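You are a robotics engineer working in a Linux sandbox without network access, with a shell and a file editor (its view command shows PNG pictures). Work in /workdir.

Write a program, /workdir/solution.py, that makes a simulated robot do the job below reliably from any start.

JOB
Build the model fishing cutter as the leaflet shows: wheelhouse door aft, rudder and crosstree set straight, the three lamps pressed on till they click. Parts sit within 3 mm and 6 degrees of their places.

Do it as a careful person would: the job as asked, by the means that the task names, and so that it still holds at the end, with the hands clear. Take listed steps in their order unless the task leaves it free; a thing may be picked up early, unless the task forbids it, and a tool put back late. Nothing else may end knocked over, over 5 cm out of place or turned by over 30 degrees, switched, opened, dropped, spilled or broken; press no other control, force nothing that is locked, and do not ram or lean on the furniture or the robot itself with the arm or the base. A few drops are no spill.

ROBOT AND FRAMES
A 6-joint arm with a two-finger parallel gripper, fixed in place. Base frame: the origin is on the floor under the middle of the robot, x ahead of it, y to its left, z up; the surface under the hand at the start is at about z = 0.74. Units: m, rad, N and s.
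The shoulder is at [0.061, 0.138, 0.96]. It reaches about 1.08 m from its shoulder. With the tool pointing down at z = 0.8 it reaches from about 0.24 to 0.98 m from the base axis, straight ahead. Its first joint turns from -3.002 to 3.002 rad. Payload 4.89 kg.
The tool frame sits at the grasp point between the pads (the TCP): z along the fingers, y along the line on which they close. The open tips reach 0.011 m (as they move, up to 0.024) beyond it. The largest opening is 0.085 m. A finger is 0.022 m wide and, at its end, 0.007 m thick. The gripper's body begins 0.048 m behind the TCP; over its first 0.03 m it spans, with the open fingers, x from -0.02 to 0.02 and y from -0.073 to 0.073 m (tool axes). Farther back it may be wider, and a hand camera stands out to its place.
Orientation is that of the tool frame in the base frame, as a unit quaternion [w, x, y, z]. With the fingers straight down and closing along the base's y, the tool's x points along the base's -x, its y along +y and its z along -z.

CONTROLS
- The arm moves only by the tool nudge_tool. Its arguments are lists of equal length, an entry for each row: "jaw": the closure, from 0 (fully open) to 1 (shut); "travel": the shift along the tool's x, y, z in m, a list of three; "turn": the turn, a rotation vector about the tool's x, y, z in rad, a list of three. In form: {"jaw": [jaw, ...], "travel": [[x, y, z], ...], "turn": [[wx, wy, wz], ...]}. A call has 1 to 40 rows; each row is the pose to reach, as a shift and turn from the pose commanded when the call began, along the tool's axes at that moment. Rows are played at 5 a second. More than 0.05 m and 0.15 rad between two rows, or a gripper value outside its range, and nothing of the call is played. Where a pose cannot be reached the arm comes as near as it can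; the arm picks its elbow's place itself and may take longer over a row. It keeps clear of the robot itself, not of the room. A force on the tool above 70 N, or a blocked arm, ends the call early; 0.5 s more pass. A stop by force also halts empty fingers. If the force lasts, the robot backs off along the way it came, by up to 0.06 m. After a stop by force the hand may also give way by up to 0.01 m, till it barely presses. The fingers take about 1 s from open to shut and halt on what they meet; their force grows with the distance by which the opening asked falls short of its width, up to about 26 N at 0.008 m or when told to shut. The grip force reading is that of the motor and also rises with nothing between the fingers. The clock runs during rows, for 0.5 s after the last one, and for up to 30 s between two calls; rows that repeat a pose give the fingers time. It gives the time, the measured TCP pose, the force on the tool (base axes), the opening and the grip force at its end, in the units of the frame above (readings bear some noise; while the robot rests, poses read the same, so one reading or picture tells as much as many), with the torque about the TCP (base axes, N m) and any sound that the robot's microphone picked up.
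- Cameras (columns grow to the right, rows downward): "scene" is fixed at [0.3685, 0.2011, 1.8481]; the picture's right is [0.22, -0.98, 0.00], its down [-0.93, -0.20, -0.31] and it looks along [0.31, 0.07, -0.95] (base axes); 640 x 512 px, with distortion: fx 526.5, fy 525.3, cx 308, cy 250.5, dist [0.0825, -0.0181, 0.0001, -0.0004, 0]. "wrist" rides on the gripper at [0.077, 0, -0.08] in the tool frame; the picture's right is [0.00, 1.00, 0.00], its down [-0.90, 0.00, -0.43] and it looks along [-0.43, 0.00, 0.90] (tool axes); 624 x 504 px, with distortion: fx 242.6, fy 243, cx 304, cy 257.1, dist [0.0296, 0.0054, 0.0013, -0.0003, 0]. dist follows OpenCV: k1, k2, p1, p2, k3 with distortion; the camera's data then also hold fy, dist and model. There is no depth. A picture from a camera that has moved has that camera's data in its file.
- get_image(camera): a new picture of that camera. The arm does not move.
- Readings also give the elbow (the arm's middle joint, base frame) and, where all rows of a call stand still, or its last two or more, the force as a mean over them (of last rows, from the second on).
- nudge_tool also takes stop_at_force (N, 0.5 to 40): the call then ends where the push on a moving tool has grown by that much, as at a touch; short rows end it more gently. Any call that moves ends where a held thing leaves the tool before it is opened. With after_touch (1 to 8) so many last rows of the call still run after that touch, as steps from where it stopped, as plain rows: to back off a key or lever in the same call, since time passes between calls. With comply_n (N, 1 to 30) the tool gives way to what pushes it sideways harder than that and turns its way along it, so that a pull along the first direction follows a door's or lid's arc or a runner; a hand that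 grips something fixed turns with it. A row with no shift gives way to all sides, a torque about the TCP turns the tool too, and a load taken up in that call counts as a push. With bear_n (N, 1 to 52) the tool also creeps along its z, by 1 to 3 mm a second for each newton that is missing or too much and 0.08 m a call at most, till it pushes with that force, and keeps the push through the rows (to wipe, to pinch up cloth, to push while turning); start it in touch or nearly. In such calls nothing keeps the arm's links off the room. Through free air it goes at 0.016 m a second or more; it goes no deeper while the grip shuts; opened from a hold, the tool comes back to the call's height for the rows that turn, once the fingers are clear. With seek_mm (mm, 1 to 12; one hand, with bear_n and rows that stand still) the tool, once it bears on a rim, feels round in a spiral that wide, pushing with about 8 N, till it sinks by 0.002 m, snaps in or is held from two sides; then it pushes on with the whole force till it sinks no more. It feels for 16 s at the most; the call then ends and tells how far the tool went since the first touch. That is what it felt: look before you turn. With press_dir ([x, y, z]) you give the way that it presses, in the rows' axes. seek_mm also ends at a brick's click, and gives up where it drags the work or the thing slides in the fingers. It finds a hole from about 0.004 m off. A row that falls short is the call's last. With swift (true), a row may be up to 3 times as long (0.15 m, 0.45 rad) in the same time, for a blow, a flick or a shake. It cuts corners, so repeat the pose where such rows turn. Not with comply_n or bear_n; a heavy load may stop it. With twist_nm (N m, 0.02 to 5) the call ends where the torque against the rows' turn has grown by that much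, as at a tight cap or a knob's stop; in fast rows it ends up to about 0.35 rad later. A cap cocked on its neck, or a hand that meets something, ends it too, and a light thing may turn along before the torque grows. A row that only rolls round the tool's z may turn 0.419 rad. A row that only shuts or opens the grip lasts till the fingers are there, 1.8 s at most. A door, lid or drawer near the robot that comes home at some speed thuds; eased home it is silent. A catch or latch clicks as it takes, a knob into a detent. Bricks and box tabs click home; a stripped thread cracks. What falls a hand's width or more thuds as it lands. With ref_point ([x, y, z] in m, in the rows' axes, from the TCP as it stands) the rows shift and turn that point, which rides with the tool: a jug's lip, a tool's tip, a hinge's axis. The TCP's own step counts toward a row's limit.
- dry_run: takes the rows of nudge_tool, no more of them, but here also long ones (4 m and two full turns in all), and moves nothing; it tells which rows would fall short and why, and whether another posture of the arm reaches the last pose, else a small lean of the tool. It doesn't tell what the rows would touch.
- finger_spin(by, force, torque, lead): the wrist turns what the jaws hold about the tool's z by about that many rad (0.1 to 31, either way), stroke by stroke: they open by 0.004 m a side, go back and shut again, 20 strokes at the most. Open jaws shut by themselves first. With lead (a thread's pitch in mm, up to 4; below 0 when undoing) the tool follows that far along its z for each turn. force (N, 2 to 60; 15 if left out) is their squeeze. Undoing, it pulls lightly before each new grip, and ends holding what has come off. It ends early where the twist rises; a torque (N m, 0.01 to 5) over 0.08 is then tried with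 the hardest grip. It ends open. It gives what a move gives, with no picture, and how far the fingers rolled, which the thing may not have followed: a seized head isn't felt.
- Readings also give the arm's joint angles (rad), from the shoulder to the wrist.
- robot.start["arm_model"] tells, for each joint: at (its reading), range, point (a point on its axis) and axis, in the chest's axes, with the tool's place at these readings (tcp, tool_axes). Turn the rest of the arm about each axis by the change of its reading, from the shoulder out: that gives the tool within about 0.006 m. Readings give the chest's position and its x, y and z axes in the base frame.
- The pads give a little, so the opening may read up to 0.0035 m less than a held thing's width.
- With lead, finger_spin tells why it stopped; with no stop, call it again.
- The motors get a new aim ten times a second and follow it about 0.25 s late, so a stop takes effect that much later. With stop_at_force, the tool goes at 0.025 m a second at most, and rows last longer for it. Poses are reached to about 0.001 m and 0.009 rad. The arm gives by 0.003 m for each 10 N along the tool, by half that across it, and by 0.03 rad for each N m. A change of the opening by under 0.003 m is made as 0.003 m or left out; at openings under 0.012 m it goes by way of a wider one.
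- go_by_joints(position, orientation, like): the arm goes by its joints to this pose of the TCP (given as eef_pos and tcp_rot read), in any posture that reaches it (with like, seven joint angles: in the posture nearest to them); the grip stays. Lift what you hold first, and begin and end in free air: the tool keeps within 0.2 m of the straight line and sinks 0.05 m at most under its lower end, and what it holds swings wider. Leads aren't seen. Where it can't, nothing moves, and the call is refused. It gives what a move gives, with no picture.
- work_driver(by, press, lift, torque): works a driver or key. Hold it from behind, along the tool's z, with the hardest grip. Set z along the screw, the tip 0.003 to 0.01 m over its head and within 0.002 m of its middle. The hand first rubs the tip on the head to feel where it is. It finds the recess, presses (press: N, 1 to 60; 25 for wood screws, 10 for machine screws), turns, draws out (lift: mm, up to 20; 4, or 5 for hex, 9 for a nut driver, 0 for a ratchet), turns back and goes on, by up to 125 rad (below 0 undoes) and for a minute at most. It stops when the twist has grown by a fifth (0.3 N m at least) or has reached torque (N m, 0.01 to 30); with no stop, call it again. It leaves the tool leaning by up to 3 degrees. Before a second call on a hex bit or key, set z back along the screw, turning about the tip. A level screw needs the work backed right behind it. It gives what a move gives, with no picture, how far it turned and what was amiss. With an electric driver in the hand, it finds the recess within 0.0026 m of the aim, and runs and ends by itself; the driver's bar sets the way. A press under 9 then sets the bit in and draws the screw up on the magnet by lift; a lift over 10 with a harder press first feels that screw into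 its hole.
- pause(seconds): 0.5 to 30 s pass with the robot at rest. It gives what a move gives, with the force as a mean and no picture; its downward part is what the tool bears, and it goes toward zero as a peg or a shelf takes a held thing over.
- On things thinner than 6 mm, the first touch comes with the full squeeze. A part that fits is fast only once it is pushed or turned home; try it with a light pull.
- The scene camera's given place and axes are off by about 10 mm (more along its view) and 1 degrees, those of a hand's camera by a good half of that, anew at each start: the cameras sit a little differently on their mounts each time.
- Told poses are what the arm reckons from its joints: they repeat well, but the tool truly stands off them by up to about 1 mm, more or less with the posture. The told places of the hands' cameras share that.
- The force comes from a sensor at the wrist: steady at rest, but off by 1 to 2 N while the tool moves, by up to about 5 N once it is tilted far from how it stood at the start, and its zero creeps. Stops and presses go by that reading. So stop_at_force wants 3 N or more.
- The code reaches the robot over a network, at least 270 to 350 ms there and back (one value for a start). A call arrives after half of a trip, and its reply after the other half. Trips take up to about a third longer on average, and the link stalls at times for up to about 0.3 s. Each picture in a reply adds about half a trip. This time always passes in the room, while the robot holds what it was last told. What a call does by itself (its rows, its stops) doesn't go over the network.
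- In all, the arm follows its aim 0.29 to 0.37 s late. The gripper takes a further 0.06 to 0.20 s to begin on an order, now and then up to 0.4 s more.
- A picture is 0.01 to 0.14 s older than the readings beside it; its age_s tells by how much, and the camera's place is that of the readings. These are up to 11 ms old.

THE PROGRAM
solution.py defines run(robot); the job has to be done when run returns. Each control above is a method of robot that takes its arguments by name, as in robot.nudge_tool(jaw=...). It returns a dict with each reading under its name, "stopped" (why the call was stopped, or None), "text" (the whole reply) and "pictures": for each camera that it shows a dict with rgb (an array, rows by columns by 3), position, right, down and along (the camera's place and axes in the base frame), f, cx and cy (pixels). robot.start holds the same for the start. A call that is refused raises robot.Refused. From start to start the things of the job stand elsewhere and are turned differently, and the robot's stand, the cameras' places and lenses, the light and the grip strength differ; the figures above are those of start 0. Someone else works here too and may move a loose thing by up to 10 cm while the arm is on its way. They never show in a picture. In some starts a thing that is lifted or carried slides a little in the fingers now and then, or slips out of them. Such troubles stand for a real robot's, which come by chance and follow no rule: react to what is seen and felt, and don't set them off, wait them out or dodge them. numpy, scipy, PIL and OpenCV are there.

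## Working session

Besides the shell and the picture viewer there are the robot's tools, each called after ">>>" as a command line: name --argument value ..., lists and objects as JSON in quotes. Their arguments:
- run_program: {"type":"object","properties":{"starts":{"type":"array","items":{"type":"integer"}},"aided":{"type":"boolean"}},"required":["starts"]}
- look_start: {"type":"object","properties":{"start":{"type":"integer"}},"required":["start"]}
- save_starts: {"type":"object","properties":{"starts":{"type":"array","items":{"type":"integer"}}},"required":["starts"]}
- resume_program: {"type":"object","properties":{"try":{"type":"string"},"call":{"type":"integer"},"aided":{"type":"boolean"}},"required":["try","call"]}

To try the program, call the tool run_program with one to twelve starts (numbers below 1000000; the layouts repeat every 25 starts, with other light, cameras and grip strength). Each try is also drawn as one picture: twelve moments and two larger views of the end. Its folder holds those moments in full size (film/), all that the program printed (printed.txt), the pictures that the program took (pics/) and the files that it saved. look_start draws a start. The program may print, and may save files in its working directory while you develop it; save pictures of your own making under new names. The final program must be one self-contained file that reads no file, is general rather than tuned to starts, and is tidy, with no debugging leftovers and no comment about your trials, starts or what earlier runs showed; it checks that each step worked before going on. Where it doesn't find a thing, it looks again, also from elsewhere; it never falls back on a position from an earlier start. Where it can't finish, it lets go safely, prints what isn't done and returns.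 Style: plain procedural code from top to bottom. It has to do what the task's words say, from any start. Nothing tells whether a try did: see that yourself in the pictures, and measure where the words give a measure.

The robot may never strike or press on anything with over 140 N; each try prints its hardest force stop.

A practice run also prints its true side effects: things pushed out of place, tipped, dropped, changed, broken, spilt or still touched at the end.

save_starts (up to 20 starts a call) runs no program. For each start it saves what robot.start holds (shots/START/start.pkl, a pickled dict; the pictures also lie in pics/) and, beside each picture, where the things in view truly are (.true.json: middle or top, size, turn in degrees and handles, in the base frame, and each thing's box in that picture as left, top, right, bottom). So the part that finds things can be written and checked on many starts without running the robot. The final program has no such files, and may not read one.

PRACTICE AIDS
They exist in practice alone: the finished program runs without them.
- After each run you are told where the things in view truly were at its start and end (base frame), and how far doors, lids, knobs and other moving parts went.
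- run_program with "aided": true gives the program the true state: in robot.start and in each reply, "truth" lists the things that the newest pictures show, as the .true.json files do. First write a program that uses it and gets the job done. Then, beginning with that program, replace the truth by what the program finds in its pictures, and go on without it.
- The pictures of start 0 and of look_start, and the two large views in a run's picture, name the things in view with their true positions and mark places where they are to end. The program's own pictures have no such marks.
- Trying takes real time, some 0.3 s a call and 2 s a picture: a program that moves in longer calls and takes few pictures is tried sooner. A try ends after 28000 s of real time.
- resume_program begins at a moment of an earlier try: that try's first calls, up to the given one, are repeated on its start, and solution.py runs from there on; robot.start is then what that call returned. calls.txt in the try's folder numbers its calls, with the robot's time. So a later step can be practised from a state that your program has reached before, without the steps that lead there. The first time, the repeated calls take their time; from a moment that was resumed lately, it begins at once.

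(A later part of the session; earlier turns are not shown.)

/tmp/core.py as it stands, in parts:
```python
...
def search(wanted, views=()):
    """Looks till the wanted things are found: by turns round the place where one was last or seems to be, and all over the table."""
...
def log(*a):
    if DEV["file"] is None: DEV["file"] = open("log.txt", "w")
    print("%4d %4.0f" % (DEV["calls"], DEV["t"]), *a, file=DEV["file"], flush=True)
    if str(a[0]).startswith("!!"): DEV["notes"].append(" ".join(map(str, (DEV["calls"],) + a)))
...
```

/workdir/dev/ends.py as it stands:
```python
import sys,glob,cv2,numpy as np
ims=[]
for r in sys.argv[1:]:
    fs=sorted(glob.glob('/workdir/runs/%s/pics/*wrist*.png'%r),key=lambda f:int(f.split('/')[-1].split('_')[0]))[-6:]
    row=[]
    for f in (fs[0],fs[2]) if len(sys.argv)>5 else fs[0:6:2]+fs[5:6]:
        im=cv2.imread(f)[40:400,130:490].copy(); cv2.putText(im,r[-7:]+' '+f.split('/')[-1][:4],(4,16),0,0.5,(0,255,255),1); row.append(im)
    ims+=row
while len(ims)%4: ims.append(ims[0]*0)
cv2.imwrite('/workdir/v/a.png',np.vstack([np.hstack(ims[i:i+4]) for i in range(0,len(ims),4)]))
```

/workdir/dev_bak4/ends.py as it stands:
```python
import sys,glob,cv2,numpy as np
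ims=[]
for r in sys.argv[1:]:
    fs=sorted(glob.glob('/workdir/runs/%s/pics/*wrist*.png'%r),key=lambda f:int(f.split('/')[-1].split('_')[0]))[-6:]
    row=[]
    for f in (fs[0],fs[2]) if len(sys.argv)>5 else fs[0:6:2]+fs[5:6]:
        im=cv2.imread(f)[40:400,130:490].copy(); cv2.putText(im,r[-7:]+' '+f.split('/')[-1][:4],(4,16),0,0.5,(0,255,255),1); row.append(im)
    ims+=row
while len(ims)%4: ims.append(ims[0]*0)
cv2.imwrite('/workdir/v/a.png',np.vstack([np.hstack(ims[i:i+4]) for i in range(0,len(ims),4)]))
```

>>> run_program --starts '[75,76,77,78,79,80,81,82,83,84,85,86]'

```text
start 75: the program ran to its end; ended at 1210 s after 401 calls; force stops 0; side effects: none; picture: runs/031_start75/film.png
truly, at the start (base frame, m): cutter hull middle [0.755, 0.38, 0.821], turned 176.0 degrees; engine casing middle [0.637, 0.015, 0.76], turned -71.0 degrees; wheelhouse middle [0.496, -0.161, 0.76], turned -70.0 degrees; wheelhouse roof middle [0.481, 0.147, 0.744], turned -123.0 degrees; funnel middle [0.718, 0.127, 0.764], turned 99.0 degrees; fish hatch middle [0.603, 0.249, 0.755], turned -98.0 degrees; lifebuoy middle [0.557, 0.495, 0.745], turned 173.0 degrees; fish box middle [0.683, 0.224, 0.751], turned 9.0 degrees; fish box middle [0.74, -0.069, 0.751], turned -19.0 degrees; capstan middle [0.459, 0.483, 0.752], turned -68.0 degrees; main mast middle [0.72, 0.582, 0.822], turned -117.0 degrees; crosstree middle [0.465, -0.065, 0.744], turned -79.0 degrees; mizzen mast middle [0.684, 0.638, 0.82], turned -117.0 degrees; danish flag middle [0.627, 0.649, 0.782], turned -117.0 degrees; rudder middle [0.577, 0.677, 0.792], turned -117.0 degrees; red side lamp middle [0.637, 0.503, 0.747], turned -118.0 degrees
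truly, at the end (base frame, m): cutter hull middle [0.689, 0.367, 0.821], turned 174.0 degrees; engine casing middle [0.769, 0.36, 0.842], turned 174.0 degrees; wheelhouse middle [0.788, 0.357, 0.862], turned 174.0 degrees; wheelhouse roof middle [0.789, 0.357, 0.886], turned 175.0 degrees; funnel middle [0.737, 0.364, 0.866], turned 124.0 degrees; fish hatch middle [0.682, 0.367, 0.842], turned 174.0 degrees; lifebuoy middle [0.681, 0.366, 0.848], turned -146.0 degrees; fish box middle [0.633, 0.373, 0.835], turned -5.0 degrees; fish box middle [0.633, 0.372, 0.853], turned -5.0 degrees; capstan middle [0.549, 0.381, 0.834], turned -89.0 degrees; main mast middle [0.593, 0.377, 0.892], turned -126.0 degrees; crosstree middle [0.592, 0.377, 0.931], turned -6.0 degrees; mizzen mast middle [0.875, 0.349, 0.89], turned 174.0 degrees; danish flag middle [0.864, 0.35, 0.956], turned 174.0 degrees; rudder middle [0.9, 0.346, 0.798], turned 174.0 degrees; red side lamp middle [0.787, 0.341, 0.904], turned -138.0 degrees
The cutter is built.
36 !! haul [67.15 16.93  0.    0.    0.   -2.74] [  5.5    0.   104.23 180.     0.     0.  ]
calls 401 sim 1210 real 1694

start 76: the program ran to its end; ended at 1269 s after 404 calls; force stops 0; side effects: none; picture: runs/031_start76/film.png
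truly, at the start (base frame, m): cutter hull middle [0.538, -0.611, 0.821], turned -136.0 degrees; engine casing middle [0.688, -0.801, 0.76], turned -137.0 degrees; wheelhouse middle [0.464, -0.412, 0.76], turned 175.0 degrees; wheelhouse roof middle [0.406, -0.951, 0.744], turned 130.0 degrees; funnel middle [0.554, -0.737, 0.764], turned -44.0 degrees; fish hatch middle [0.355, -0.815, 0.755], turned 22.0 degrees; lifebuoy middle [0.525, -0.35, 0.745], turned -47.0 degrees; fish box middle [0.344, -0.589, 0.751], turned -28.0 degrees; fish box middle [0.125, -0.806, 0.751], turned 79.0 degrees; capstan middle [0.176, -0.669, 0.752], turned 60.0 degrees; main mast middle [0.727, -0.375, 0.822], turned -142.0 degrees; crosstree middle [0.212, -1.006, 0.744], turned 126.0 degrees; mizzen mast middle [0.719, -0.309, 0.82], turned -142.0 degrees; danish flag middle [0.673, -0.274, 0.782], turned -142.0 degrees; rudder middle [0.64, -0.228, 0.792], turned -142.0 degrees; red side lamp middle [0.404, -0.487, 0.747], turned 149.0 degrees
truly, at the end (base frame, m): cutter hull middle [0.54, -0.613, 0.821], turned -134.0 degrees; engine casing middle [0.596, -0.555, 0.842], turned -135.0 degrees; wheelhouse middle [0.61, -0.542, 0.862], turned -134.0 degrees; wheelhouse roof middle [0.611, -0.542, 0.886], turned 46.0 degrees; funnel middle [0.574, -0.577, 0.866], turned -83.0 degrees; fish hatch middle [0.536, -0.617, 0.842], turned 45.0 degrees; lifebuoy middle [0.536, -0.618, 0.848], turned -90.0 degrees; fish box middle [0.501, -0.654, 0.835], turned -134.0 degrees; fish box middle [0.501, -0.653, 0.853], turned 46.0 degrees; capstan middle [0.442, -0.713, 0.834], turned 69.0 degrees; main mast middle [0.473, -0.683, 0.892], turned -179.0 degrees; crosstree middle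 [0.472, -0.683, 0.931], turned 46.0 degrees; danish flag middle [0.663, -0.487, 0.956], turned -133.0 degrees; green side lamp middle [0.599, -0.53, 0.904], turned -137.0 degrees; masthead lamp middle [0.473, -0.683, 0.963], turned 104.0 degrees
The cutter is built.
29 !! mishap: the casing slipped out; 328 !! mishap: the crosstree slipped out
calls 404 sim 1269 real 1753

start 77: the program ran to its end; ended at 1090 s after 345 calls; force stops 0; side effects: none; picture: runs/031_start77/film.png
truly, at the start (base frame, m): cutter hull middle [0.477, -0.639, 0.821], turned -31.0 degrees; engine casing middle [0.089, -0.861, 0.76], turned 150.0 degrees; wheelhouse middle [0.229, -0.621, 0.76], turned 91.0 degrees; wheelhouse roof middle [0.281, -0.772, 0.744], turned 141.0 degrees; funnel middle [0.319, -0.688, 0.764], turned 54.0 degrees; fish hatch middle [0.133, -0.974, 0.755], turned -137.0 degrees; lifebuoy middle [0.495, -0.299, 0.745], turned 164.0 degrees; fish box middle [0.249, -0.903, 0.751], turned -126.0 degrees; fish box middle [0.267, -0.482, 0.751], turned -152.0 degrees; capstan middle [0.463, -0.855, 0.752], turned 0.0 degrees; main mast middle [0.719, -0.589, 0.822], turned -159.0 degrees; crosstree middle [0.192, -0.832, 0.744], turned -64.0 degrees; mizzen mast middle [0.73, -0.523, 0.82], turned -159.0 degrees; danish flag middle [0.695, -0.477, 0.782], turned -159.0 degrees; rudder middle [0.676, -0.423, 0.792], turned -159.0 degrees; red side lamp middle [0.552, -0.327, 0.747], turned -19.0 degrees
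truly, at the end (base frame, m): cutter hull middle [0.474, -0.64, 0.821], turned -32.0 degrees; engine casing middle [0.406, -0.597, 0.842], turned -32.0 degrees; wheelhouse middle [0.39, -0.586, 0.862], turned -32.0 degrees; wheelhouse roof middle [0.389, -0.586, 0.886], turned 149.0 degrees; funnel middle [0.432, -0.614, 0.866], turned 84.0 degrees; fish hatch middle [0.48, -0.644, 0.842], turned 147.0 degrees; lifebuoy middle [0.48, -0.644, 0.848], turned 147.0 degrees; fish box middle [0.522, -0.67, 0.835], turned -33.0 degrees; fish box middle [0.522, -0.67, 0.853], turned 148.0 degrees; capstan middle [0.593, -0.715, 0.834], turned 5.0 degrees; main mast middle [0.556, -0.691, 0.892], turned -168.0 degrees; crosstree middle [0.556, -0.69, 0.931], turned -32.0 degrees; mizzen mast middle [0.315, -0.54, 0.89], turned -32.0 degrees; danish flag middle [0.325, -0.546, 0.957], turned -33.0 degrees; rudder middle [0.294, -0.527, 0.798], turned -32.0 degrees; red side lamp middle [0.397, -0.573, 0.904], turned 89.0 degrees
The cutter is built.

calls 345 sim 1090 real 1571

start 78: the program ran to its end; ended at 1232 s after 399 calls; force stops 0; side effects: none; picture: runs/031_start78/film.png
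truly, at the start (base frame, m): cutter hull middle [0.47, -0.603, 0.821], turned -135.0 degrees; engine casing middle [0.265, -0.81, 0.76], turned -170.0 degrees; wheelhouse middle [0.298, -0.583, 0.76], turned -149.0 degrees; wheelhouse roof middle [0.172, -0.879, 0.744], turned 166.0 degrees; funnel middle [0.363, -0.531, 0.764], turned -1.0 degrees; fish hatch middle [0.063, -0.728, 0.755], turned -150.0 degrees; lifebuoy middle [0.326, -0.47, 0.745], turned -30.0 degrees; fish box middle [0.56, -0.774, 0.751], turned -99.0 degrees; fish box middle [0.338, -0.879, 0.751], turned -26.0 degrees; capstan middle [0.588, -0.707, 0.752], turned -26.0 degrees; main mast middle [0.773, -0.446, 0.822], turned -144.0 degrees; crosstree middle [0.136, -0.608, 0.744], turned 13.0 degrees; mizzen mast middle [0.767, -0.381, 0.82], turned -144.0 degrees; danish flag middle [0.722, -0.344, 0.782], turned -144.0 degrees; rudder middle [0.689, -0.297, 0.792], turned -144.0 degrees; red side lamp middle [0.533, -0.244, 0.747], turned -101.0 degrees
truly, at the end (base frame, m): cutter hull middle [0.47, -0.603, 0.821], turned -135.0 degrees; engine casing middle [0.527, -0.545, 0.842], turned -135.0 degrees; wheelhouse middle [0.541, -0.531, 0.862], turned -135.0 degrees; wheelhouse roof middle [0.541, -0.531, 0.886], turned -135.0 degrees; funnel middle [0.505, -0.568, 0.866], turned -37.0 degrees; fish hatch middle [0.466, -0.607, 0.842], turned -135.0 degrees; lifebuoy middle [0.466, -0.607, 0.848], turned -47.0 degrees; fish box middle [0.431, -0.643, 0.835], turned -135.0 degrees; fish box middle [0.431, -0.644, 0.853], turned 45.0 degrees; capstan middle [0.371, -0.703, 0.834], turned -80.0 degrees; main mast middle [0.402, -0.672, 0.892], turned -179.0 degrees; crosstree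 middle [0.403, -0.672, 0.931], turned 46.0 degrees; mizzen mast middle [0.603, -0.47, 0.89], turned -135.0 degrees; danish flag middle [0.596, -0.48, 0.957], turned -138.0 degrees; rudder middle [0.62, -0.452, 0.798], turned -136.0 degrees; red side lamp middle [0.552, -0.543, 0.904], turned 106.0 degrees
The cutter is built.
95 !! mishap: the roof is not where it was
calls 399 sim 1232 real 1708

start 79: the program ran to its end; ended at 1111 s after 351 calls; force stops 0; side effects: none; picture: runs/031_start79/film.png
truly, at the start (base frame, m): cutter hull middle [0.523, -0.58, 0.821], turned 29.0 degrees; engine casing middle [0.349, -0.833, 0.76], turned -29.0 degrees; wheelhouse middle [0.239, -0.772, 0.76], turned -165.0 degrees; wheelhouse roof middle [0.097, -0.851, 0.744], turned 171.0 degrees; funnel middle [0.55, -0.201, 0.764], turned 69.0 degrees; fish hatch middle [0.178, -0.572, 0.755], turned -52.0 degrees; lifebuoy middle [0.518, -0.374, 0.745], turned 133.0 degrees; fish box middle [0.412, -0.439, 0.751], turned 46.0 degrees; fish box middle [0.358, -0.526, 0.751], turned 140.0 degrees; capstan middle [0.389, -0.364, 0.752], turned 16.0 degrees; main mast middle [0.817, -0.35, 0.822], turned -135.0 degrees; crosstree middle [0.094, -0.695, 0.744], turned -131.0 degrees; mizzen mast middle [0.8, -0.285, 0.82], turned -135.0 degrees; danish flag middle [0.75, -0.257, 0.782], turned -135.0 degrees; rudder middle [0.711, -0.215, 0.792], turned -135.0 degrees; red side lamp middle [0.788, -0.178, 0.747], turned -63.0 degrees
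truly, at the end (base frame, m): cutter hull middle [0.523, -0.58, 0.821], turned 29.0 degrees; engine casing middle [0.452, -0.618, 0.842], turned 29.0 degrees; wheelhouse middle [0.435, -0.628, 0.862], turned 30.0 degrees; wheelhouse roof middle [0.435, -0.629, 0.886], turned -151.0 degrees; funnel middle [0.48, -0.602, 0.866], turned -10.0 degrees; fish hatch middle [0.529, -0.577, 0.842], turned -151.0 degrees; lifebuoy middle [0.529, -0.576, 0.848], turned 88.0 degrees; fish box middle [0.573, -0.553, 0.835], turned 29.0 degrees; fish box middle [0.573, -0.553, 0.853], turned -151.0 degrees; capstan middle [0.646, -0.513, 0.834], turned 20.0 degrees; main mast middle [0.608, -0.534, 0.892], turned -165.0 degrees; crosstree middle [0.607, -0.534, 0.931], turned 29.0 degrees; mizzen mast middle [0.359, -0.671, 0.89], turned 29.0 degrees; danish flag middle [0.369, -0.665, 0.957], turned 28.0 degrees; rudder middle [0.336, -0.683, 0.798], turned 28.0 degrees; red side lamp middle [0.427, -0.615, 0.904], turned 66.0 degrees
The cutter is built.

calls 351 sim 1111 real 1497

start 80: the program ran to its end; ended at 1368 s after 410 calls; force stops 0; side effects: none; picture: runs/031_start80/film.png
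truly, at the start (base frame, m): cutter hull middle [0.432, -0.659, 0.821], turned -133.0 degrees; engine casing middle [0.233, -0.848, 0.76], turned -147.0 degrees; wheelhouse middle [0.202, -0.661, 0.76], turned -117.0 degrees; wheelhouse roof middle [0.038, -0.872, 0.744], turned -118.0 degrees; funnel middle [0.422, -0.424, 0.764], turned -59.0 degrees; fish hatch middle [0.439, -0.822, 0.755], turned -76.0 degrees; lifebuoy middle [0.294, -0.621, 0.745], turned 167.0 degrees; fish box middle [0.393, -0.481, 0.751], turned -166.0 degrees; fish box middle [0.096, -0.796, 0.751], turned 61.0 degrees; capstan middle [0.134, -0.609, 0.752], turned 41.0 degrees; main mast middle [0.744, -0.458, 0.822], turned -123.0 degrees; crosstree middle [-0.009, -0.758, 0.744], turned 71.0 degrees; mizzen mast middle [0.716, -0.398, 0.82], turned -123.0 degrees; danish flag middle [0.661, -0.38, 0.782], turned -123.0 degrees; rudder middle [0.614, -0.348, 0.792], turned -123.0 degrees; red side lamp middle [0.384, -0.33, 0.747], turned -144.0 degrees
truly, at the end (base frame, m): cutter hull middle [0.432, -0.659, 0.821], turned -133.0 degrees; engine casing middle [0.487, -0.6, 0.842], turned -134.0 degrees; wheelhouse middle [0.502, -0.586, 0.862], turned -133.0 degrees; wheelhouse roof middle [0.501, -0.586, 0.886], turned -133.0 degrees; funnel middle [0.465, -0.623, 0.866], turned -97.0 degrees; fish hatch middle [0.428, -0.663, 0.842], turned -133.0 degrees; lifebuoy middle [0.427, -0.663, 0.848], turned 165.0 degrees; fish box middle [0.393, -0.699, 0.835], turned 46.0 degrees; fish box middle [0.393, -0.7, 0.853], turned 46.0 degrees; capstan middle [0.336, -0.761, 0.834], turned 43.0 degrees; main mast middle [0.366, -0.729, 0.892], turned -148.0 degrees; crosstree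 middle [0.366, -0.728, 0.931], turned 47.0 degrees; mizzen mast middle [0.561, -0.522, 0.89], turned -133.0 degrees; danish flag middle [0.553, -0.531, 0.957], turned -134.0 degrees; rudder middle [0.578, -0.503, 0.798], turned -132.0 degrees; red side lamp middle [0.513, -0.596, 0.904], turned 119.0 degrees
The cutter is built.
83 !! mishap: the roof slipped out; 99 !! mishap: the fingers missed the roof; 114 !! mishap: the roof slipped out; 129 !! mishap: the roof slipped out
calls 410 sim 1367 real 1787

start 81: the program ran to its end; ended at 1190 s after 376 calls; force stops 0; side effects: none; picture: runs/031_start81/film.png
truly, at the start (base frame, m): cutter hull middle [0.396, -0.691, 0.821], turned -139.0 degrees; engine casing middle [0.243, -0.977, 0.76], turned 132.0 degrees; wheelhouse middle [0.055, -0.708, 0.76], turned -54.0 degrees; wheelhouse roof middle [0.106, -0.916, 0.744], turned 146.0 degrees; funnel middle [0.215, -0.689, 0.764], turned -147.0 degrees; fish hatch middle [0.127, -0.785, 0.755], turned 29.0 degrees; lifebuoy middle [0.306, -0.553, 0.745], turned 131.0 degrees; fish box middle [0.459, -0.799, 0.751], turned 64.0 degrees; fish box middle [0.038, -1.001, 0.751], turned 33.0 degrees; capstan middle [0.371, -0.908, 0.752], turned 31.0 degrees; main mast middle [0.668, -0.541, 0.822], turned -128.0 degrees; crosstree middle [-0.033, -0.825, 0.744], turned -123.0 degrees; mizzen mast middle [0.644, -0.479, 0.82], turned -128.0 degrees; danish flag middle [0.591, -0.457, 0.782], turned -128.0 degrees; rudder middle [0.547, -0.42, 0.792], turned -128.0 degrees; red side lamp middle [0.515, -0.778, 0.747], turned -7.0 degrees
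truly, at the end (base frame, m): cutter hull middle [0.396, -0.691, 0.821], turned -139.0 degrees; engine casing middle [0.456, -0.639, 0.842], turned -139.0 degrees; wheelhouse middle [0.472, -0.625, 0.862], turned -139.0 degrees; wheelhouse roof middle [0.472, -0.625, 0.886], turned -139.0 degrees; funnel middle [0.432, -0.659, 0.866], turned -175.0 degrees; fish hatch middle [0.392, -0.696, 0.842], turned 41.0 degrees; lifebuoy middle [0.392, -0.696, 0.848], turned 131.0 degrees; fish box middle [0.353, -0.729, 0.835], turned -139.0 degrees; fish box middle [0.353, -0.729, 0.853], turned 41.0 degrees; capstan middle [0.29, -0.784, 0.834], turned 132.0 degrees; main mast middle [0.323, -0.755, 0.892], turned -154.0 degrees; crosstree middle [0.323, -0.755, 0.931], turned -139.0 degrees; mizzen mast middle [0.537, -0.568, 0.89], turned -139.0 degrees; danish flag middle [0.528, -0.576, 0.956], turned -137.0 degrees; red side lamp middle [0.482, -0.637, 0.904], turned 105.0 degrees; green side lamp middle [0.461, -0.613, 0.904], turned 81.0 degrees
The cutter is built.

calls 376 sim 1190 real 1615

start 82: the program ran to its end; ended at 1662 s after 495 calls; force stops 0; side effects: none; picture: runs/031_start82/film.png
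truly, at the start (base frame, m): cutter hull middle [0.446, -0.641, 0.821], turned -138.0 degrees; engine casing middle [0.314, -0.904, 0.76], turned 64.0 degrees; wheelhouse middle [0.228, -0.835, 0.76], turned -48.0 degrees; wheelhouse roof middle [0.145, -0.757, 0.744], turned -28.0 degrees; funnel middle [0.259, -0.553, 0.764], turned 94.0 degrees; fish hatch middle [-0.017, -0.896, 0.755], turned -149.0 degrees; lifebuoy middle [0.506, -0.767, 0.745], turned 125.0 degrees; fish box middle [0.054, -0.804, 0.751], turned -44.0 degrees; fish box middle [0.133, -0.864, 0.751], turned 16.0 degrees; capstan middle [0.393, -0.389, 0.752], turned -111.0 degrees; main mast middle [0.76, -0.509, 0.822], turned -136.0 degrees; crosstree middle [0.198, -0.944, 0.744], turned 101.0 degrees; mizzen mast middle [0.744, -0.445, 0.82], turned -136.0 degrees; danish flag middle [0.694, -0.416, 0.782], turned -136.0 degrees; rudder middle [0.656, -0.374, 0.792], turned -136.0 degrees; red side lamp middle [0.287, -0.464, 0.747], turned 27.0 degrees
truly, at the end (base frame, m): cutter hull middle [0.415, -0.595, 0.821], turned -116.0 degrees; engine casing middle [0.451, -0.523, 0.842], turned -117.0 degrees; wheelhouse middle [0.459, -0.506, 0.862], turned -117.0 degrees; wheelhouse roof middle [0.459, -0.506, 0.886], turned -117.0 degrees; funnel middle [0.437, -0.551, 0.866], turned 91.0 degrees; fish hatch middle [0.411, -0.601, 0.842], turned 64.0 degrees; lifebuoy middle [0.411, -0.6, 0.848], turned 154.0 degrees; fish box middle [0.391, -0.646, 0.853], turned 64.0 degrees; fish box middle [0.39, -0.646, 0.835], turned 64.0 degrees; capstan middle [0.353, -0.721, 0.834], turned -119.0 degrees; main mast middle [0.371, -0.682, 0.892], turned 139.0 degrees; crosstree middle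 [0.371, -0.682, 0.931], turned 63.0 degrees; mizzen mast middle [0.498, -0.428, 0.89], turned -116.0 degrees; danish flag middle [0.493, -0.438, 0.956], turned -116.0 degrees; rudder middle [0.509, -0.405, 0.798], turned -116.0 degrees; red side lamp middle [0.474, -0.512, 0.904], turned 123.0 degrees
The cutter is built.
268 !! mishap: the mizzen mast is not where it was; 328 !! mishap: the main mast slipped out; 338 !! haul [ -6.03 -60.12   0.     0.     0.    22.21] [  5.5    0.   104.23 180.     0.     0.  ]
calls 495 sim 1662 real 2124

start 83: the program ran to its end; ended at 1207 s after 369 calls; force stops 0; side effects: none; picture: runs/031_start83/film.png
truly, at the start (base frame, m): cutter hull middle [0.457, -0.638, 0.821], turned 43.0 degrees; engine casing middle [0.292, -0.88, 0.76], turned -146.0 degrees; wheelhouse middle [-0.014, -0.876, 0.76], turned 158.0 degrees; wheelhouse roof middle [0.22, -0.622, 0.744], turned 150.0 degrees; funnel middle [0.685, -0.552, 0.764], turned 18.0 degrees; fish hatch middle [0.19, -0.841, 0.755], turned 90.0 degrees; lifebuoy middle [0.445, -0.309, 0.745], turned -120.0 degrees; fish box middle [0.135, -0.785, 0.751], turned 133.0 degrees; fish box middle [0.449, -0.829, 0.751], turned -103.0 degrees; capstan middle [0.488, -0.365, 0.752], turned -53.0 degrees; main mast middle [0.739, -0.472, 0.822], turned -158.0 degrees; crosstree middle [0.169, -0.731, 0.744], turned -143.0 degrees; mizzen mast middle [0.749, -0.406, 0.82], turned -158.0 degrees; danish flag middle [0.714, -0.36, 0.782], turned -158.0 degrees; rudder middle [0.694, -0.306, 0.792], turned -158.0 degrees; red side lamp middle [0.212, -0.54, 0.747], turned 160.0 degrees
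truly, at the end (base frame, m): cutter hull middle [0.457, -0.638, 0.821], turned 43.0 degrees; engine casing middle [0.398, -0.692, 0.842], turned 43.0 degrees; wheelhouse middle [0.383, -0.706, 0.862], turned 43.0 degrees; wheelhouse roof middle [0.383, -0.706, 0.886], turned -137.0 degrees; funnel middle [0.422, -0.67, 0.866], turned -40.0 degrees; fish hatch middle [0.461, -0.633, 0.842], turned 43.0 degrees; lifebuoy middle [0.461, -0.634, 0.848], turned -139.0 degrees; fish box middle [0.498, -0.6, 0.853], turned -137.0 degrees; fish box middle [0.498, -0.6, 0.835], turned 43.0 degrees; capstan middle [0.56, -0.543, 0.834], turned -80.0 degrees; main mast middle [0.527, -0.573, 0.892], turned 178.0 degrees; crosstree middle [0.527, -0.572, 0.931], turned -138.0 degrees; mizzen mast middle [0.319, -0.765, 0.89], turned 43.0 degrees; danish flag middle [0.328, -0.757, 0.957], turned 45.0 degrees; rudder middle [0.301, -0.782, 0.798], turned 44.0 degrees; red side lamp middle [0.372, -0.694, 0.904], turned -140.0 degrees
The cutter is built.
189 !! mishap: the capstan is not where it was
calls 369 sim 1207 real 1696

start 84: the program ran to its end; ended at 1222 s after 383 calls; force stops 0; side effects: none; picture: runs/031_start84/film.png
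truly, at the start (base frame, m): cutter hull middle [0.456, -0.619, 0.821], turned -135.0 degrees; engine casing middle [0.142, -0.818, 0.76], turned -153.0 degrees; wheelhouse middle [0.395, -0.854, 0.76], turned -71.0 degrees; wheelhouse roof middle [0.299, -0.894, 0.744], turned 132.0 degrees; funnel middle [0.331, -0.584, 0.764], turned -110.0 degrees; fish hatch middle [0.19, -0.905, 0.755], turned -47.0 degrees; lifebuoy middle [0.164, -0.608, 0.745], turned 146.0 degrees; fish box middle [0.103, -0.697, 0.751], turned 65.0 degrees; fish box middle [0.221, -0.741, 0.751], turned 75.0 degrees; capstan middle [0.511, -0.718, 0.752], turned -87.0 degrees; main mast middle [0.767, -0.406, 0.822], turned -146.0 degrees; crosstree middle [0.291, -0.789, 0.744], turned -155.0 degrees; mizzen mast middle [0.763, -0.34, 0.82], turned -146.0 degrees; danish flag middle [0.719, -0.302, 0.782], turned -146.0 degrees; rudder middle [0.689, -0.254, 0.792], turned -146.0 degrees; red side lamp middle [0.284, -0.563, 0.747], turned -160.0 degrees
truly, at the end (base frame, m): cutter hull middle [0.456, -0.619, 0.821], turned -135.0 degrees; engine casing middle [0.513, -0.561, 0.842], turned -135.0 degrees; wheelhouse middle [0.527, -0.548, 0.862], turned -135.0 degrees; wheelhouse roof middle [0.527, -0.547, 0.886], turned 45.0 degrees; funnel middle [0.49, -0.583, 0.866], turned -147.0 degrees; fish hatch middle [0.452, -0.624, 0.842], turned 45.0 degrees; lifebuoy middle [0.453, -0.624, 0.848], turned 164.0 degrees; fish box middle [0.416, -0.659, 0.853], turned 44.0 degrees; fish box middle [0.416, -0.659, 0.835], turned 45.0 degrees; capstan middle [0.356, -0.718, 0.834], turned -157.0 degrees; main mast middle [0.388, -0.688, 0.892], turned 180.0 degrees; crosstree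 middle [0.388, -0.687, 0.931], turned 45.0 degrees; mizzen mast middle [0.588, -0.486, 0.89], turned -135.0 degrees; danish flag middle [0.58, -0.494, 0.957], turned -134.0 degrees; rudder middle [0.606, -0.469, 0.798], turned -135.0 degrees; green side lamp middle [0.516, -0.537, 0.904], turned 79.0 degrees
The cutter is built.
173 !! mishap: the box is not where it was
calls 383 sim 1222 real 1726

start 85: the program ran to its end; ended at 1242 s after 383 calls; force stops 0; side effects: none; picture: runs/031_start85/film.png
truly, at the start (base frame, m): cutter hull middle [0.408, -0.691, 0.821], turned -137.0 degrees; engine casing middle [0.245, -0.987, 0.76], turned -15.0 degrees; wheelhouse middle [0.409, -0.869, 0.76], turned -143.0 degrees; wheelhouse roof middle [0.14, -0.918, 0.744], turned -82.0 degrees; funnel middle [0.277, -0.611, 0.764], turned -121.0 degrees; fish hatch middle [0.167, -0.605, 0.755], turned 162.0 degrees; lifebuoy middle [0.175, -0.797, 0.745], turned 62.0 degrees; fish box middle [0.341, -0.479, 0.751], turned -149.0 degrees; fish box middle [0.065, -0.839, 0.751], turned -46.0 degrees; capstan middle [0.359, -0.366, 0.752], turned -118.0 degrees; main mast middle [0.787, -0.527, 0.822], turned -150.0 degrees; crosstree middle [0.084, -0.753, 0.744], turned -130.0 degrees; mizzen mast middle [0.788, -0.461, 0.82], turned -150.0 degrees; danish flag middle [0.747, -0.42, 0.782], turned -150.0 degrees; rudder middle [0.72, -0.37, 0.792], turned -150.0 degrees; red side lamp middle [0.553, -0.434, 0.747], turned -147.0 degrees
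truly, at the end (base frame, m): cutter hull middle [0.408, -0.691, 0.821], turned -137.0 degrees; engine casing middle [0.467, -0.635, 0.842], turned -137.0 degrees; wheelhouse middle [0.482, -0.621, 0.862], turned -137.0 degrees; wheelhouse roof middle [0.482, -0.622, 0.886], turned -137.0 degrees; funnel middle [0.444, -0.657, 0.866], turned -130.0 degrees; fish hatch middle [0.404, -0.695, 0.842], turned 43.0 degrees; lifebuoy middle [0.404, -0.695, 0.848], turned 52.0 degrees; fish box middle [0.368, -0.73, 0.835], turned -137.0 degrees; fish box middle [0.367, -0.73, 0.853], turned 43.0 degrees; capstan middle [0.306, -0.787, 0.834], turned -144.0 degrees; main mast middle [0.338, -0.756, 0.892], turned 178.0 degrees; crosstree middle [0.338, -0.756, 0.931], turned -137.0 degrees; mizzen mast middle [0.545, -0.562, 0.89], turned -137.0 degrees; danish flag middle [0.537, -0.57, 0.956], turned -136.0 degrees; rudder middle [0.563, -0.545, 0.798], turned -135.0 degrees; red side lamp middle [0.493, -0.634, 0.904], turned 103.0 degrees
The cutter is built.
29 !! mishap: the casing slipped out; 101 !! mishap: the fingers missed the roof
calls 383 sim 1242 real 1713

start 86: the program ran to its end; ended at 1185 s after 371 calls; force stops 0; side effects: none; picture: runs/031_start86/film.png
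truly, at the start (base frame, m): cutter hull middle [0.713, -0.132, 0.821], turned -90.0 degrees; engine casing middle [0.713, -0.476, 0.76], turned 34.0 degrees; wheelhouse middle [0.54, -0.253, 0.76], turned -28.0 degrees; wheelhouse roof middle [0.859, -0.339, 0.744], turned 68.0 degrees; funnel middle [0.48, -0.404, 0.764], turned -137.0 degrees; fish hatch middle [0.582, -0.351, 0.755], turned -123.0 degrees; lifebuoy middle [0.824, -0.074, 0.745], turned 170.0 degrees; fish box middle [0.568, -0.461, 0.751], turned 114.0 degrees; fish box middle [0.891, -0.129, 0.751], turned 158.0 degrees; capstan middle [0.558, 0.012, 0.752], turned -140.0 degrees; main mast middle [0.657, 0.21, 0.822], turned -73.0 degrees; crosstree middle [0.547, -0.592, 0.744], turned 161.0 degrees; mizzen mast middle [0.592, 0.226, 0.82], turned -73.0 degrees; danish flag middle [0.543, 0.195, 0.782], turned -73.0 degrees; rudder middle [0.488, 0.18, 0.792], turned -73.0 degrees; red side lamp middle [0.461, -0.293, 0.747], turned 27.0 degrees
truly, at the end (base frame, m): cutter hull middle [0.713, -0.132, 0.821], turned -90.0 degrees; engine casing middle [0.712, -0.052, 0.842], turned -90.0 degrees; wheelhouse middle [0.712, -0.032, 0.862], turned -90.0 degrees; wheelhouse roof middle [0.712, -0.031, 0.886], turned 90.0 degrees; funnel middle [0.712, -0.083, 0.866], turned -140.0 degrees; fish hatch middle [0.713, -0.138, 0.842], turned -90.0 degrees; lifebuoy middle [0.714, -0.139, 0.848], turned 99.0 degrees; fish box middle [0.714, -0.189, 0.853], turned 90.0 degrees; fish box middle [0.713, -0.188, 0.835], turned 90.0 degrees; capstan middle [0.713, -0.273, 0.834], turned -172.0 degrees; main mast middle [0.713, -0.229, 0.892], turned -105.0 degrees; crosstree middle [0.714,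 -0.228, 0.931], turned 90.0 degrees; mizzen mast middle [0.712, 0.055, 0.89], turned -90.0 degrees; danish flag middle [0.713, 0.044, 0.957], turned -92.0 degrees; rudder middle [0.712, 0.081, 0.798], turned -90.0 degrees; green side lamp middle [0.696, -0.032, 0.904], turned -133.0 degrees
The cutter is built.
24 !! mishap: the casing is not where it was
calls 371 sim 1185 real 1592
```

```bash
cd /workdir/dev; sed -i 's/for f in (fs\[0\],fs\[2\]) if len(sys.argv)>5 else fs\[0:6:2\]+fs\[5:6\]:/for f in (fs[0],fs[2]):/; s/im=cv2.imread(f)\[40:400,130:490\].copy();/im=cv2.resize(cv2.imread(f)[40:400,130:490],(270,270),interpolation=cv2.INTER_AREA);/; s/len(ims)%4/len(ims)%6/; s/ims\[i:i+4\]) for i in range(0,len(ims),4)/ims[i:i+6]) for i in range(0,len(ims),6)/' ends.py; python ends.py $(cd ../runs; ls -d 031_*); for r in ../runs/031_*; do echo -n "$(grep -E "pushed|pressed" $r/log.txt | grep -c snap) "; done; echo; python lv.py 031_start80 76 150 | cut -c1-170 | grep -v -E " (stock|base|inspect) "; python lv.py 031_start85 92 118 | cut -c1-170 | grep -v -E " (stock|base|inspect) "
```

```text
3 3 3 3 3 3 3 3 3 3 3 3 
77  confirm funnel 0.85 [0.06 0.01 -0.55 0.03 -0.36 -0.55]
77 == funnel attempt 1
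77  off seat [0.06 -0.55 0.01 0.] False
77 == roof attempt 0
77  plan hull ((0.58), 58, 'lean', ([0., 0.]), ([38.18, -871.09, 739.58, 0. , 0. , 61.68])) cpu 631
77  hold 58 [-0. 0. 20.93 180. 0. 0.]
79  confirm roof 0.99 [-0.33 0.4 -0.22 0. 0. -0.03]
83  play 19 [-326.9 -244.9 -77.3] [-0.2 0.5 -0.2] 6.4 stopped in row 6: the held thing left the tool ['heard: thud'] thud
83 !! mishap: the roof slipped out
84 == roof attempt 1
92  locate roof 0.99 [84. -860.21 739.68 0. 0. 60.64]
92  plan hull ((0.86), 58, 'lean', ([0., 0.]), ([84. , -860.21, 739.68, 0. , 0. , 60.64])) cpu 689
92  hold 58 [0. 0. 20.93 180. -0. -0.]
95  confirm roof 0.99 [0.13 0.29 -0.2 0. 0. -0.17]
99 !! mishap: the fingers missed the roof
100 == roof attempt 2
108  locate roof 0.99 [116.58 -934.72 739.68 -0. -0. -114.05]
108  plan hull ((1.72), 58, 'lean', ([15., 15.]), ([116.58, -934.72, 739.68, -0. , -0. , -114.05])) cpu 752
108  hold 58 [-2.44 0. 23.11 0. 165. 0.]
111  confirm roof 1.0 [-0.27 -0.12 -0.09 0. 0. 0.]
114  play 6 [0.3 0.2 -0.6] [0. 1.4 -0.3] 36.0 stopped in row 6: the held thing left the tool
114 !! mishap: the roof slipped out
115 == roof attempt 3
123  locate roof 0.97 [117.01 -932.44 739.68 0. 0. 64.53]
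123  plan hull ((1.7), 58, 'lean', ([15., 15.]), ([117.01, -932.44, 739.68, 0. , 0. , 64.53])) cpu 810
123  hold 58 [2.44 0. 22.76 -178.46 0. 23.49]
126  confirm roof 0.99 [0.1 0.04 -0.06 0. 0. 0.03]
129  play 6 [0.1 0.1 -0.5] [-0.6 1.1 0.6] 38.4 stopped in row 6: the held thing left the tool
129 !! mishap: the roof slipped out
130 == roof attempt 4
138  locate roof 0.99 [116.51 -931.82 739.68 -0. -0. -115.07]
138  plan hull ((2.39), 58, 'lean', ([15., 15.]), ([116.51, -931.82, 739.68, -0. , -0. , -115.07])) cpu 869
138  hold 58 [-2.44 -0. 23.11 0. 165. 0.]
141  confirm roof 0.99 [0.11 -0.2 -0.15 0. 0. -0.05]
147  hover roof 0.66 [0.9 0. 2.8] [0.19 1.46 -0.17]
149  play 32 {'saf': 4} [0.1 -0.4 11.] [0.4 1.3 1.8] 58.0 stopped in row 24: F
149  lowered [0.06 -0.43 0.22]
93  play 32 {'saf': 4} [-0. -0.2 28.4] [0.2 0.3 -0.2] 19.6 stopped in row 12: F
93  lowered [-0.05 -0.17 17.73]
94  play 2 {'bear_n': 8, 'seek_mm': 2} [-1. -0.2 -18.4] [1. 1.7 7.7] 18.7
94  sought [-0.59 -0.28 -0.66]
97  confirm funnel 0.81 [-0.91 -0.04 -0.65 -0.34 0.44 -0.51]
97 == funnel attempt 1
97  off seat [0.91 -0.65 0.01 0.] False
97 == roof attempt 0
97  plan hull ((0.91), 58, 'lean', ([8., 8.]), ([139.68, -918.51, 740.29, 0. , 0. , -82.03])) cpu 827
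97  hold 58 [-1.23 0. 22.2 0. 172.5 0.]
99  confirm roof 0.92 [0.24 0.17 -0.01 0. 0. -0.01]
101 !! mishap: the fingers missed the roof
102 == roof attempt 1
111  locate roof 0.97 [77.91 -917.69 740.39 0. 0. 99.82]
111  plan hull ((1.05), 58, 'lean', ([8., 8.]), ([77.91, -917.69, 740.39, 0. , 0. , 99.82])) cpu 875
111  hold 58 [1.23 0. 21.85 -179.61 0. 11.77]
114  confirm roof 0.99 [-0.31 -0.11 -0.02 0. 0. 0.05]
```

View /workdir/v/a.png

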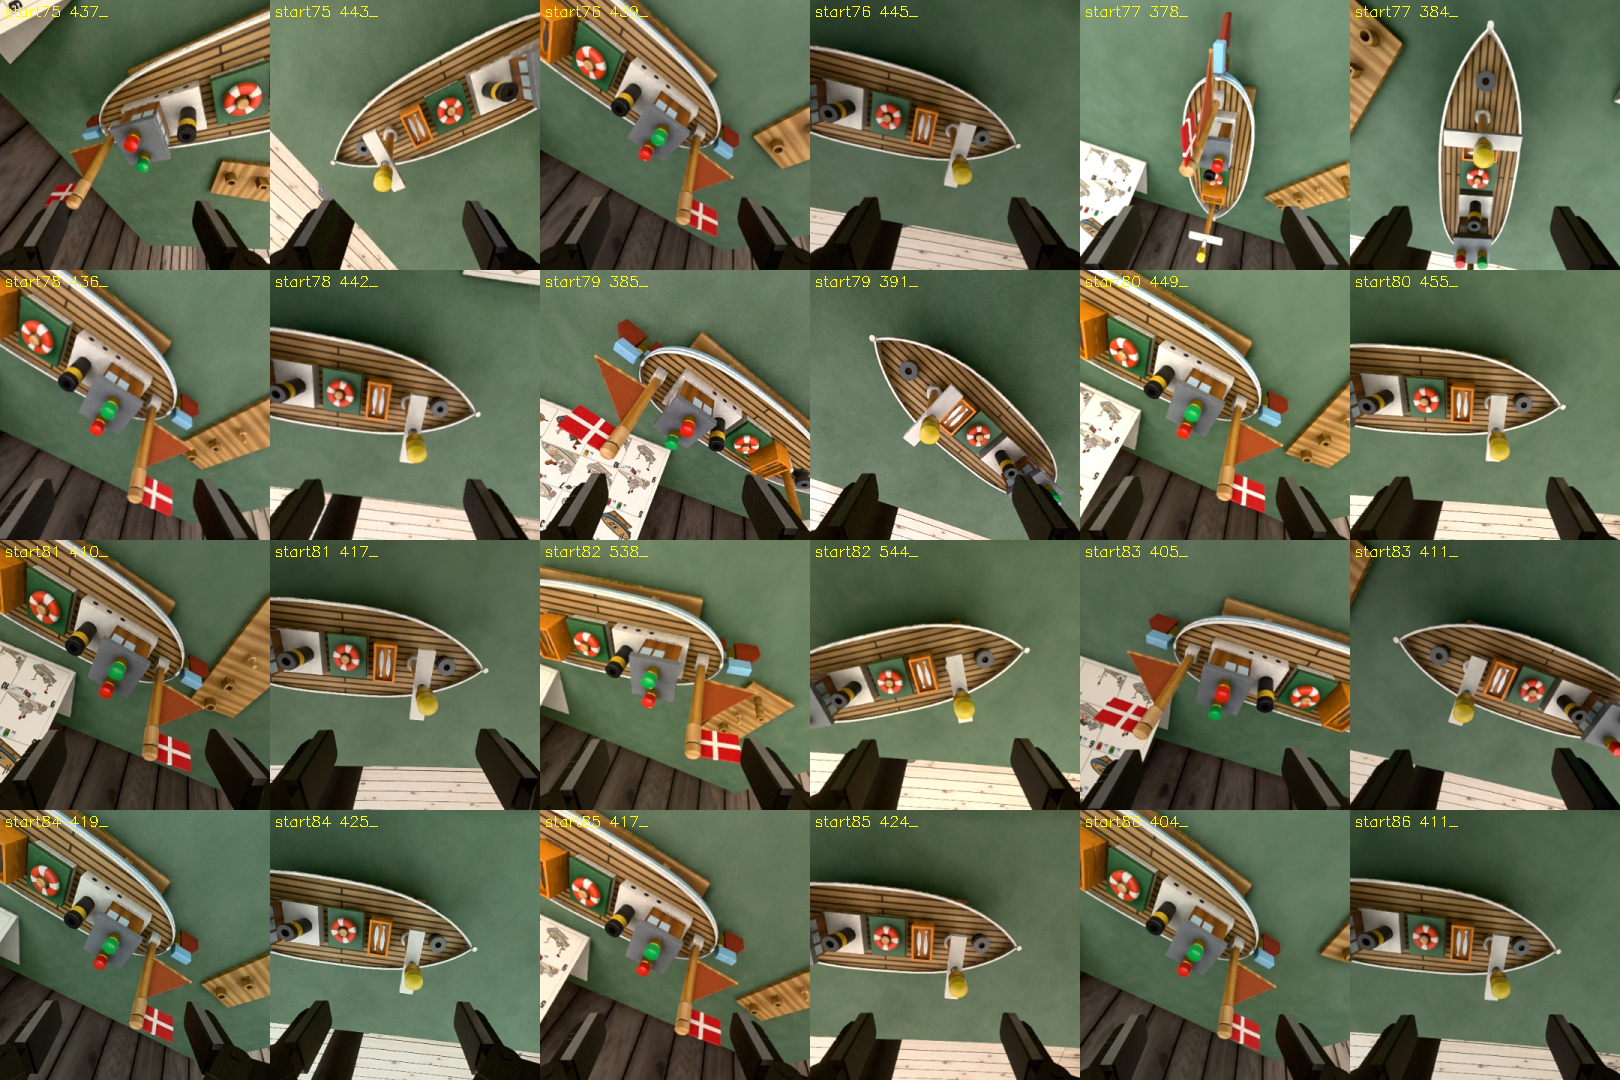

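```bash
cd /workdir/dev; python lv.py 031_start80 95 99 f | cut -c1-170;python lv.py 031_start80 111 114 f | cut -c1-170; python lv.py 031_start80 126 129 f | cut -c1-170; python lv.py 031_start80 141 147 f | cut -c1-170; sed -n '112,114p' ../runs/031_start80/calls.txt | cut -c1-300; echo; grep -h -A1 "plan " ../runs/0{27,29,31}*/log.txt | grep -v "^--" | head -0; python - <<'E'
import glob,re
for f in sorted(glob.glob('/workdir/runs/02[79]*/log.txt')+glob.glob('/workdir/runs/031*/log.txt')):
    cur=None
    for l in open(f):
        l=l.replace('np.float64','').replace('array','')
        m=re.search(r'== (.*) attempt',l)
        if m: cur=m.group(1)
        m=re.search(r"'lean', \(\[ *([\d.]+), *([\d.]+)",l)
        if m: lean=m.groups()
        m=re.search(r'hover .*? ([\d.]+) \[(.*?)\]',l)
        if m:
            v=[float(x) for x in m.group(2).split()]
            if max(map(abs,v))>1.5: print(f.split('/')[-2],cur,lean,l.strip()[10:])
E
```

```text
95  confirm roof 0.99 [0.13 0.29 -0.2 0. 0. -0.17]
96  play 14 {'saf': 6} [-0.5 0.1 -0.6] [0.4 0.3 -0.1] 73.2
97  play 4 [0. -0.3 3.6] [0.5 1.4 7.7] 0.0
98  play 4 [0.2 0.1 0.] [0.3 0.1 -0.1] 72.8
99  play 7 [0. 0.1 -3.3] [-0.2 0. -0.6] 72.8
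99 !! mishap: the fingers missed the roof
111  confirm roof 1.0 [-0.27 -0.12 -0.09 0. 0. 0.]
112  play 14 {'saf': 6} [0.2 0.2 -0.1] [0.1 1.2 1.6] 72.8
113  play 4 [0.1 0. 0.1] [0. 1.5 1.3] 58.0
114  play 6 [0.3 0.2 -0.6] [0. 1.4 -0.3] 36.0 stopped in row 6: the held thing left the tool
114 !! mishap: the roof slipped out
126  confirm roof 0.99 [0.1 0.04 -0.06 0. 0. 0.03]
127  play 14 {'saf': 6} [0. 0. -0.1] [0.2 1.2 1.1] 73.2
128  play 4 [0.1 0.1 0.] [0.5 1.5 1.4] 58.0
129  play 6 [0.1 0.1 -0.5] [-0.6 1.1 0.6] 38.4 stopped in row 6: the held thing left the tool
129 !! mishap: the roof slipped out
141  confirm roof 0.99 [0.11 -0.2 -0.15 0. 0. -0.05]
142  play 14 {'saf': 6} [-0.2 -0.2 0.5] [-0.1 1.2 1.4] 73.2
143  play 4 [0.1 0. 0.] [0. 1.1 1.6] 58.0
144  play 6 [-0.1 0. -0.4] [0.1 1. 0.3] 58.0
144  go [502. -583. 960.] height 858 spare 1.3 [-3, 20]
145  play 19 [-0.7 1.8 -1.3] [-0.3 0.8 0.6] 58.0
146  play 7 {'saf': 5} [-0. 0.1 0.3] [0.1 1. 1.1] 58.0
147  base hull 0.87 [-0.23 -0.02 0.01 0. 0. -0.06]
147  hover roof 0.66 [0.9 0. 2.8] [0.19 1.46 -0.17]
112 403.9 s nudge_tool
113 406.2 s nudge_tool
114 408.2 s nudge_tool

029_start18 casing ('52.', '52.') hover casing 0.69 [-0.6  0.3  2.8] [ 0.05 -1.3   0.11]
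029_start18 yellow lamp ('0.', '0.')  hover yellow lamp 0.68 [2.  0.2 0.5] [-0.03 -0.41 -0.  ]
029_start23 capstan ('0.', '0.')  hover capstan 0.57 [ 1.4 -0.   2.3] [ 0.1  -0.73  0.  ]
031_start78 casing ('0.', '0.') hover casing 0.7 [0.3 0.  3.6] [-0.08 -2.04  0.13]
031_start79 rudder ('3.', '0.') hover rudder 0.74 [ 0.9 -0.1 10.4] [-0.14 -0.4  -0.18]
031_start80 roof ('15.', '15.')  hover roof 0.66 [0.9 0.  2.8] [ 0.19  1.46 -0.17]
031_start81 funnel ('0.', '0.') hover funnel 0.66 [-2.9  0.3  0.1] [ 0.11 -1.12 -0.02]
031_start85 casing ('52.', '52.') hover casing 0.62 [-2.2  0.3  4.2] [-0.17 -0.77 -0.04]
031_start85 box ('8.', '8.')  hover box 0.59 [0.2 0.1 2.6] [-0.02 -1.91 -0.03]
```

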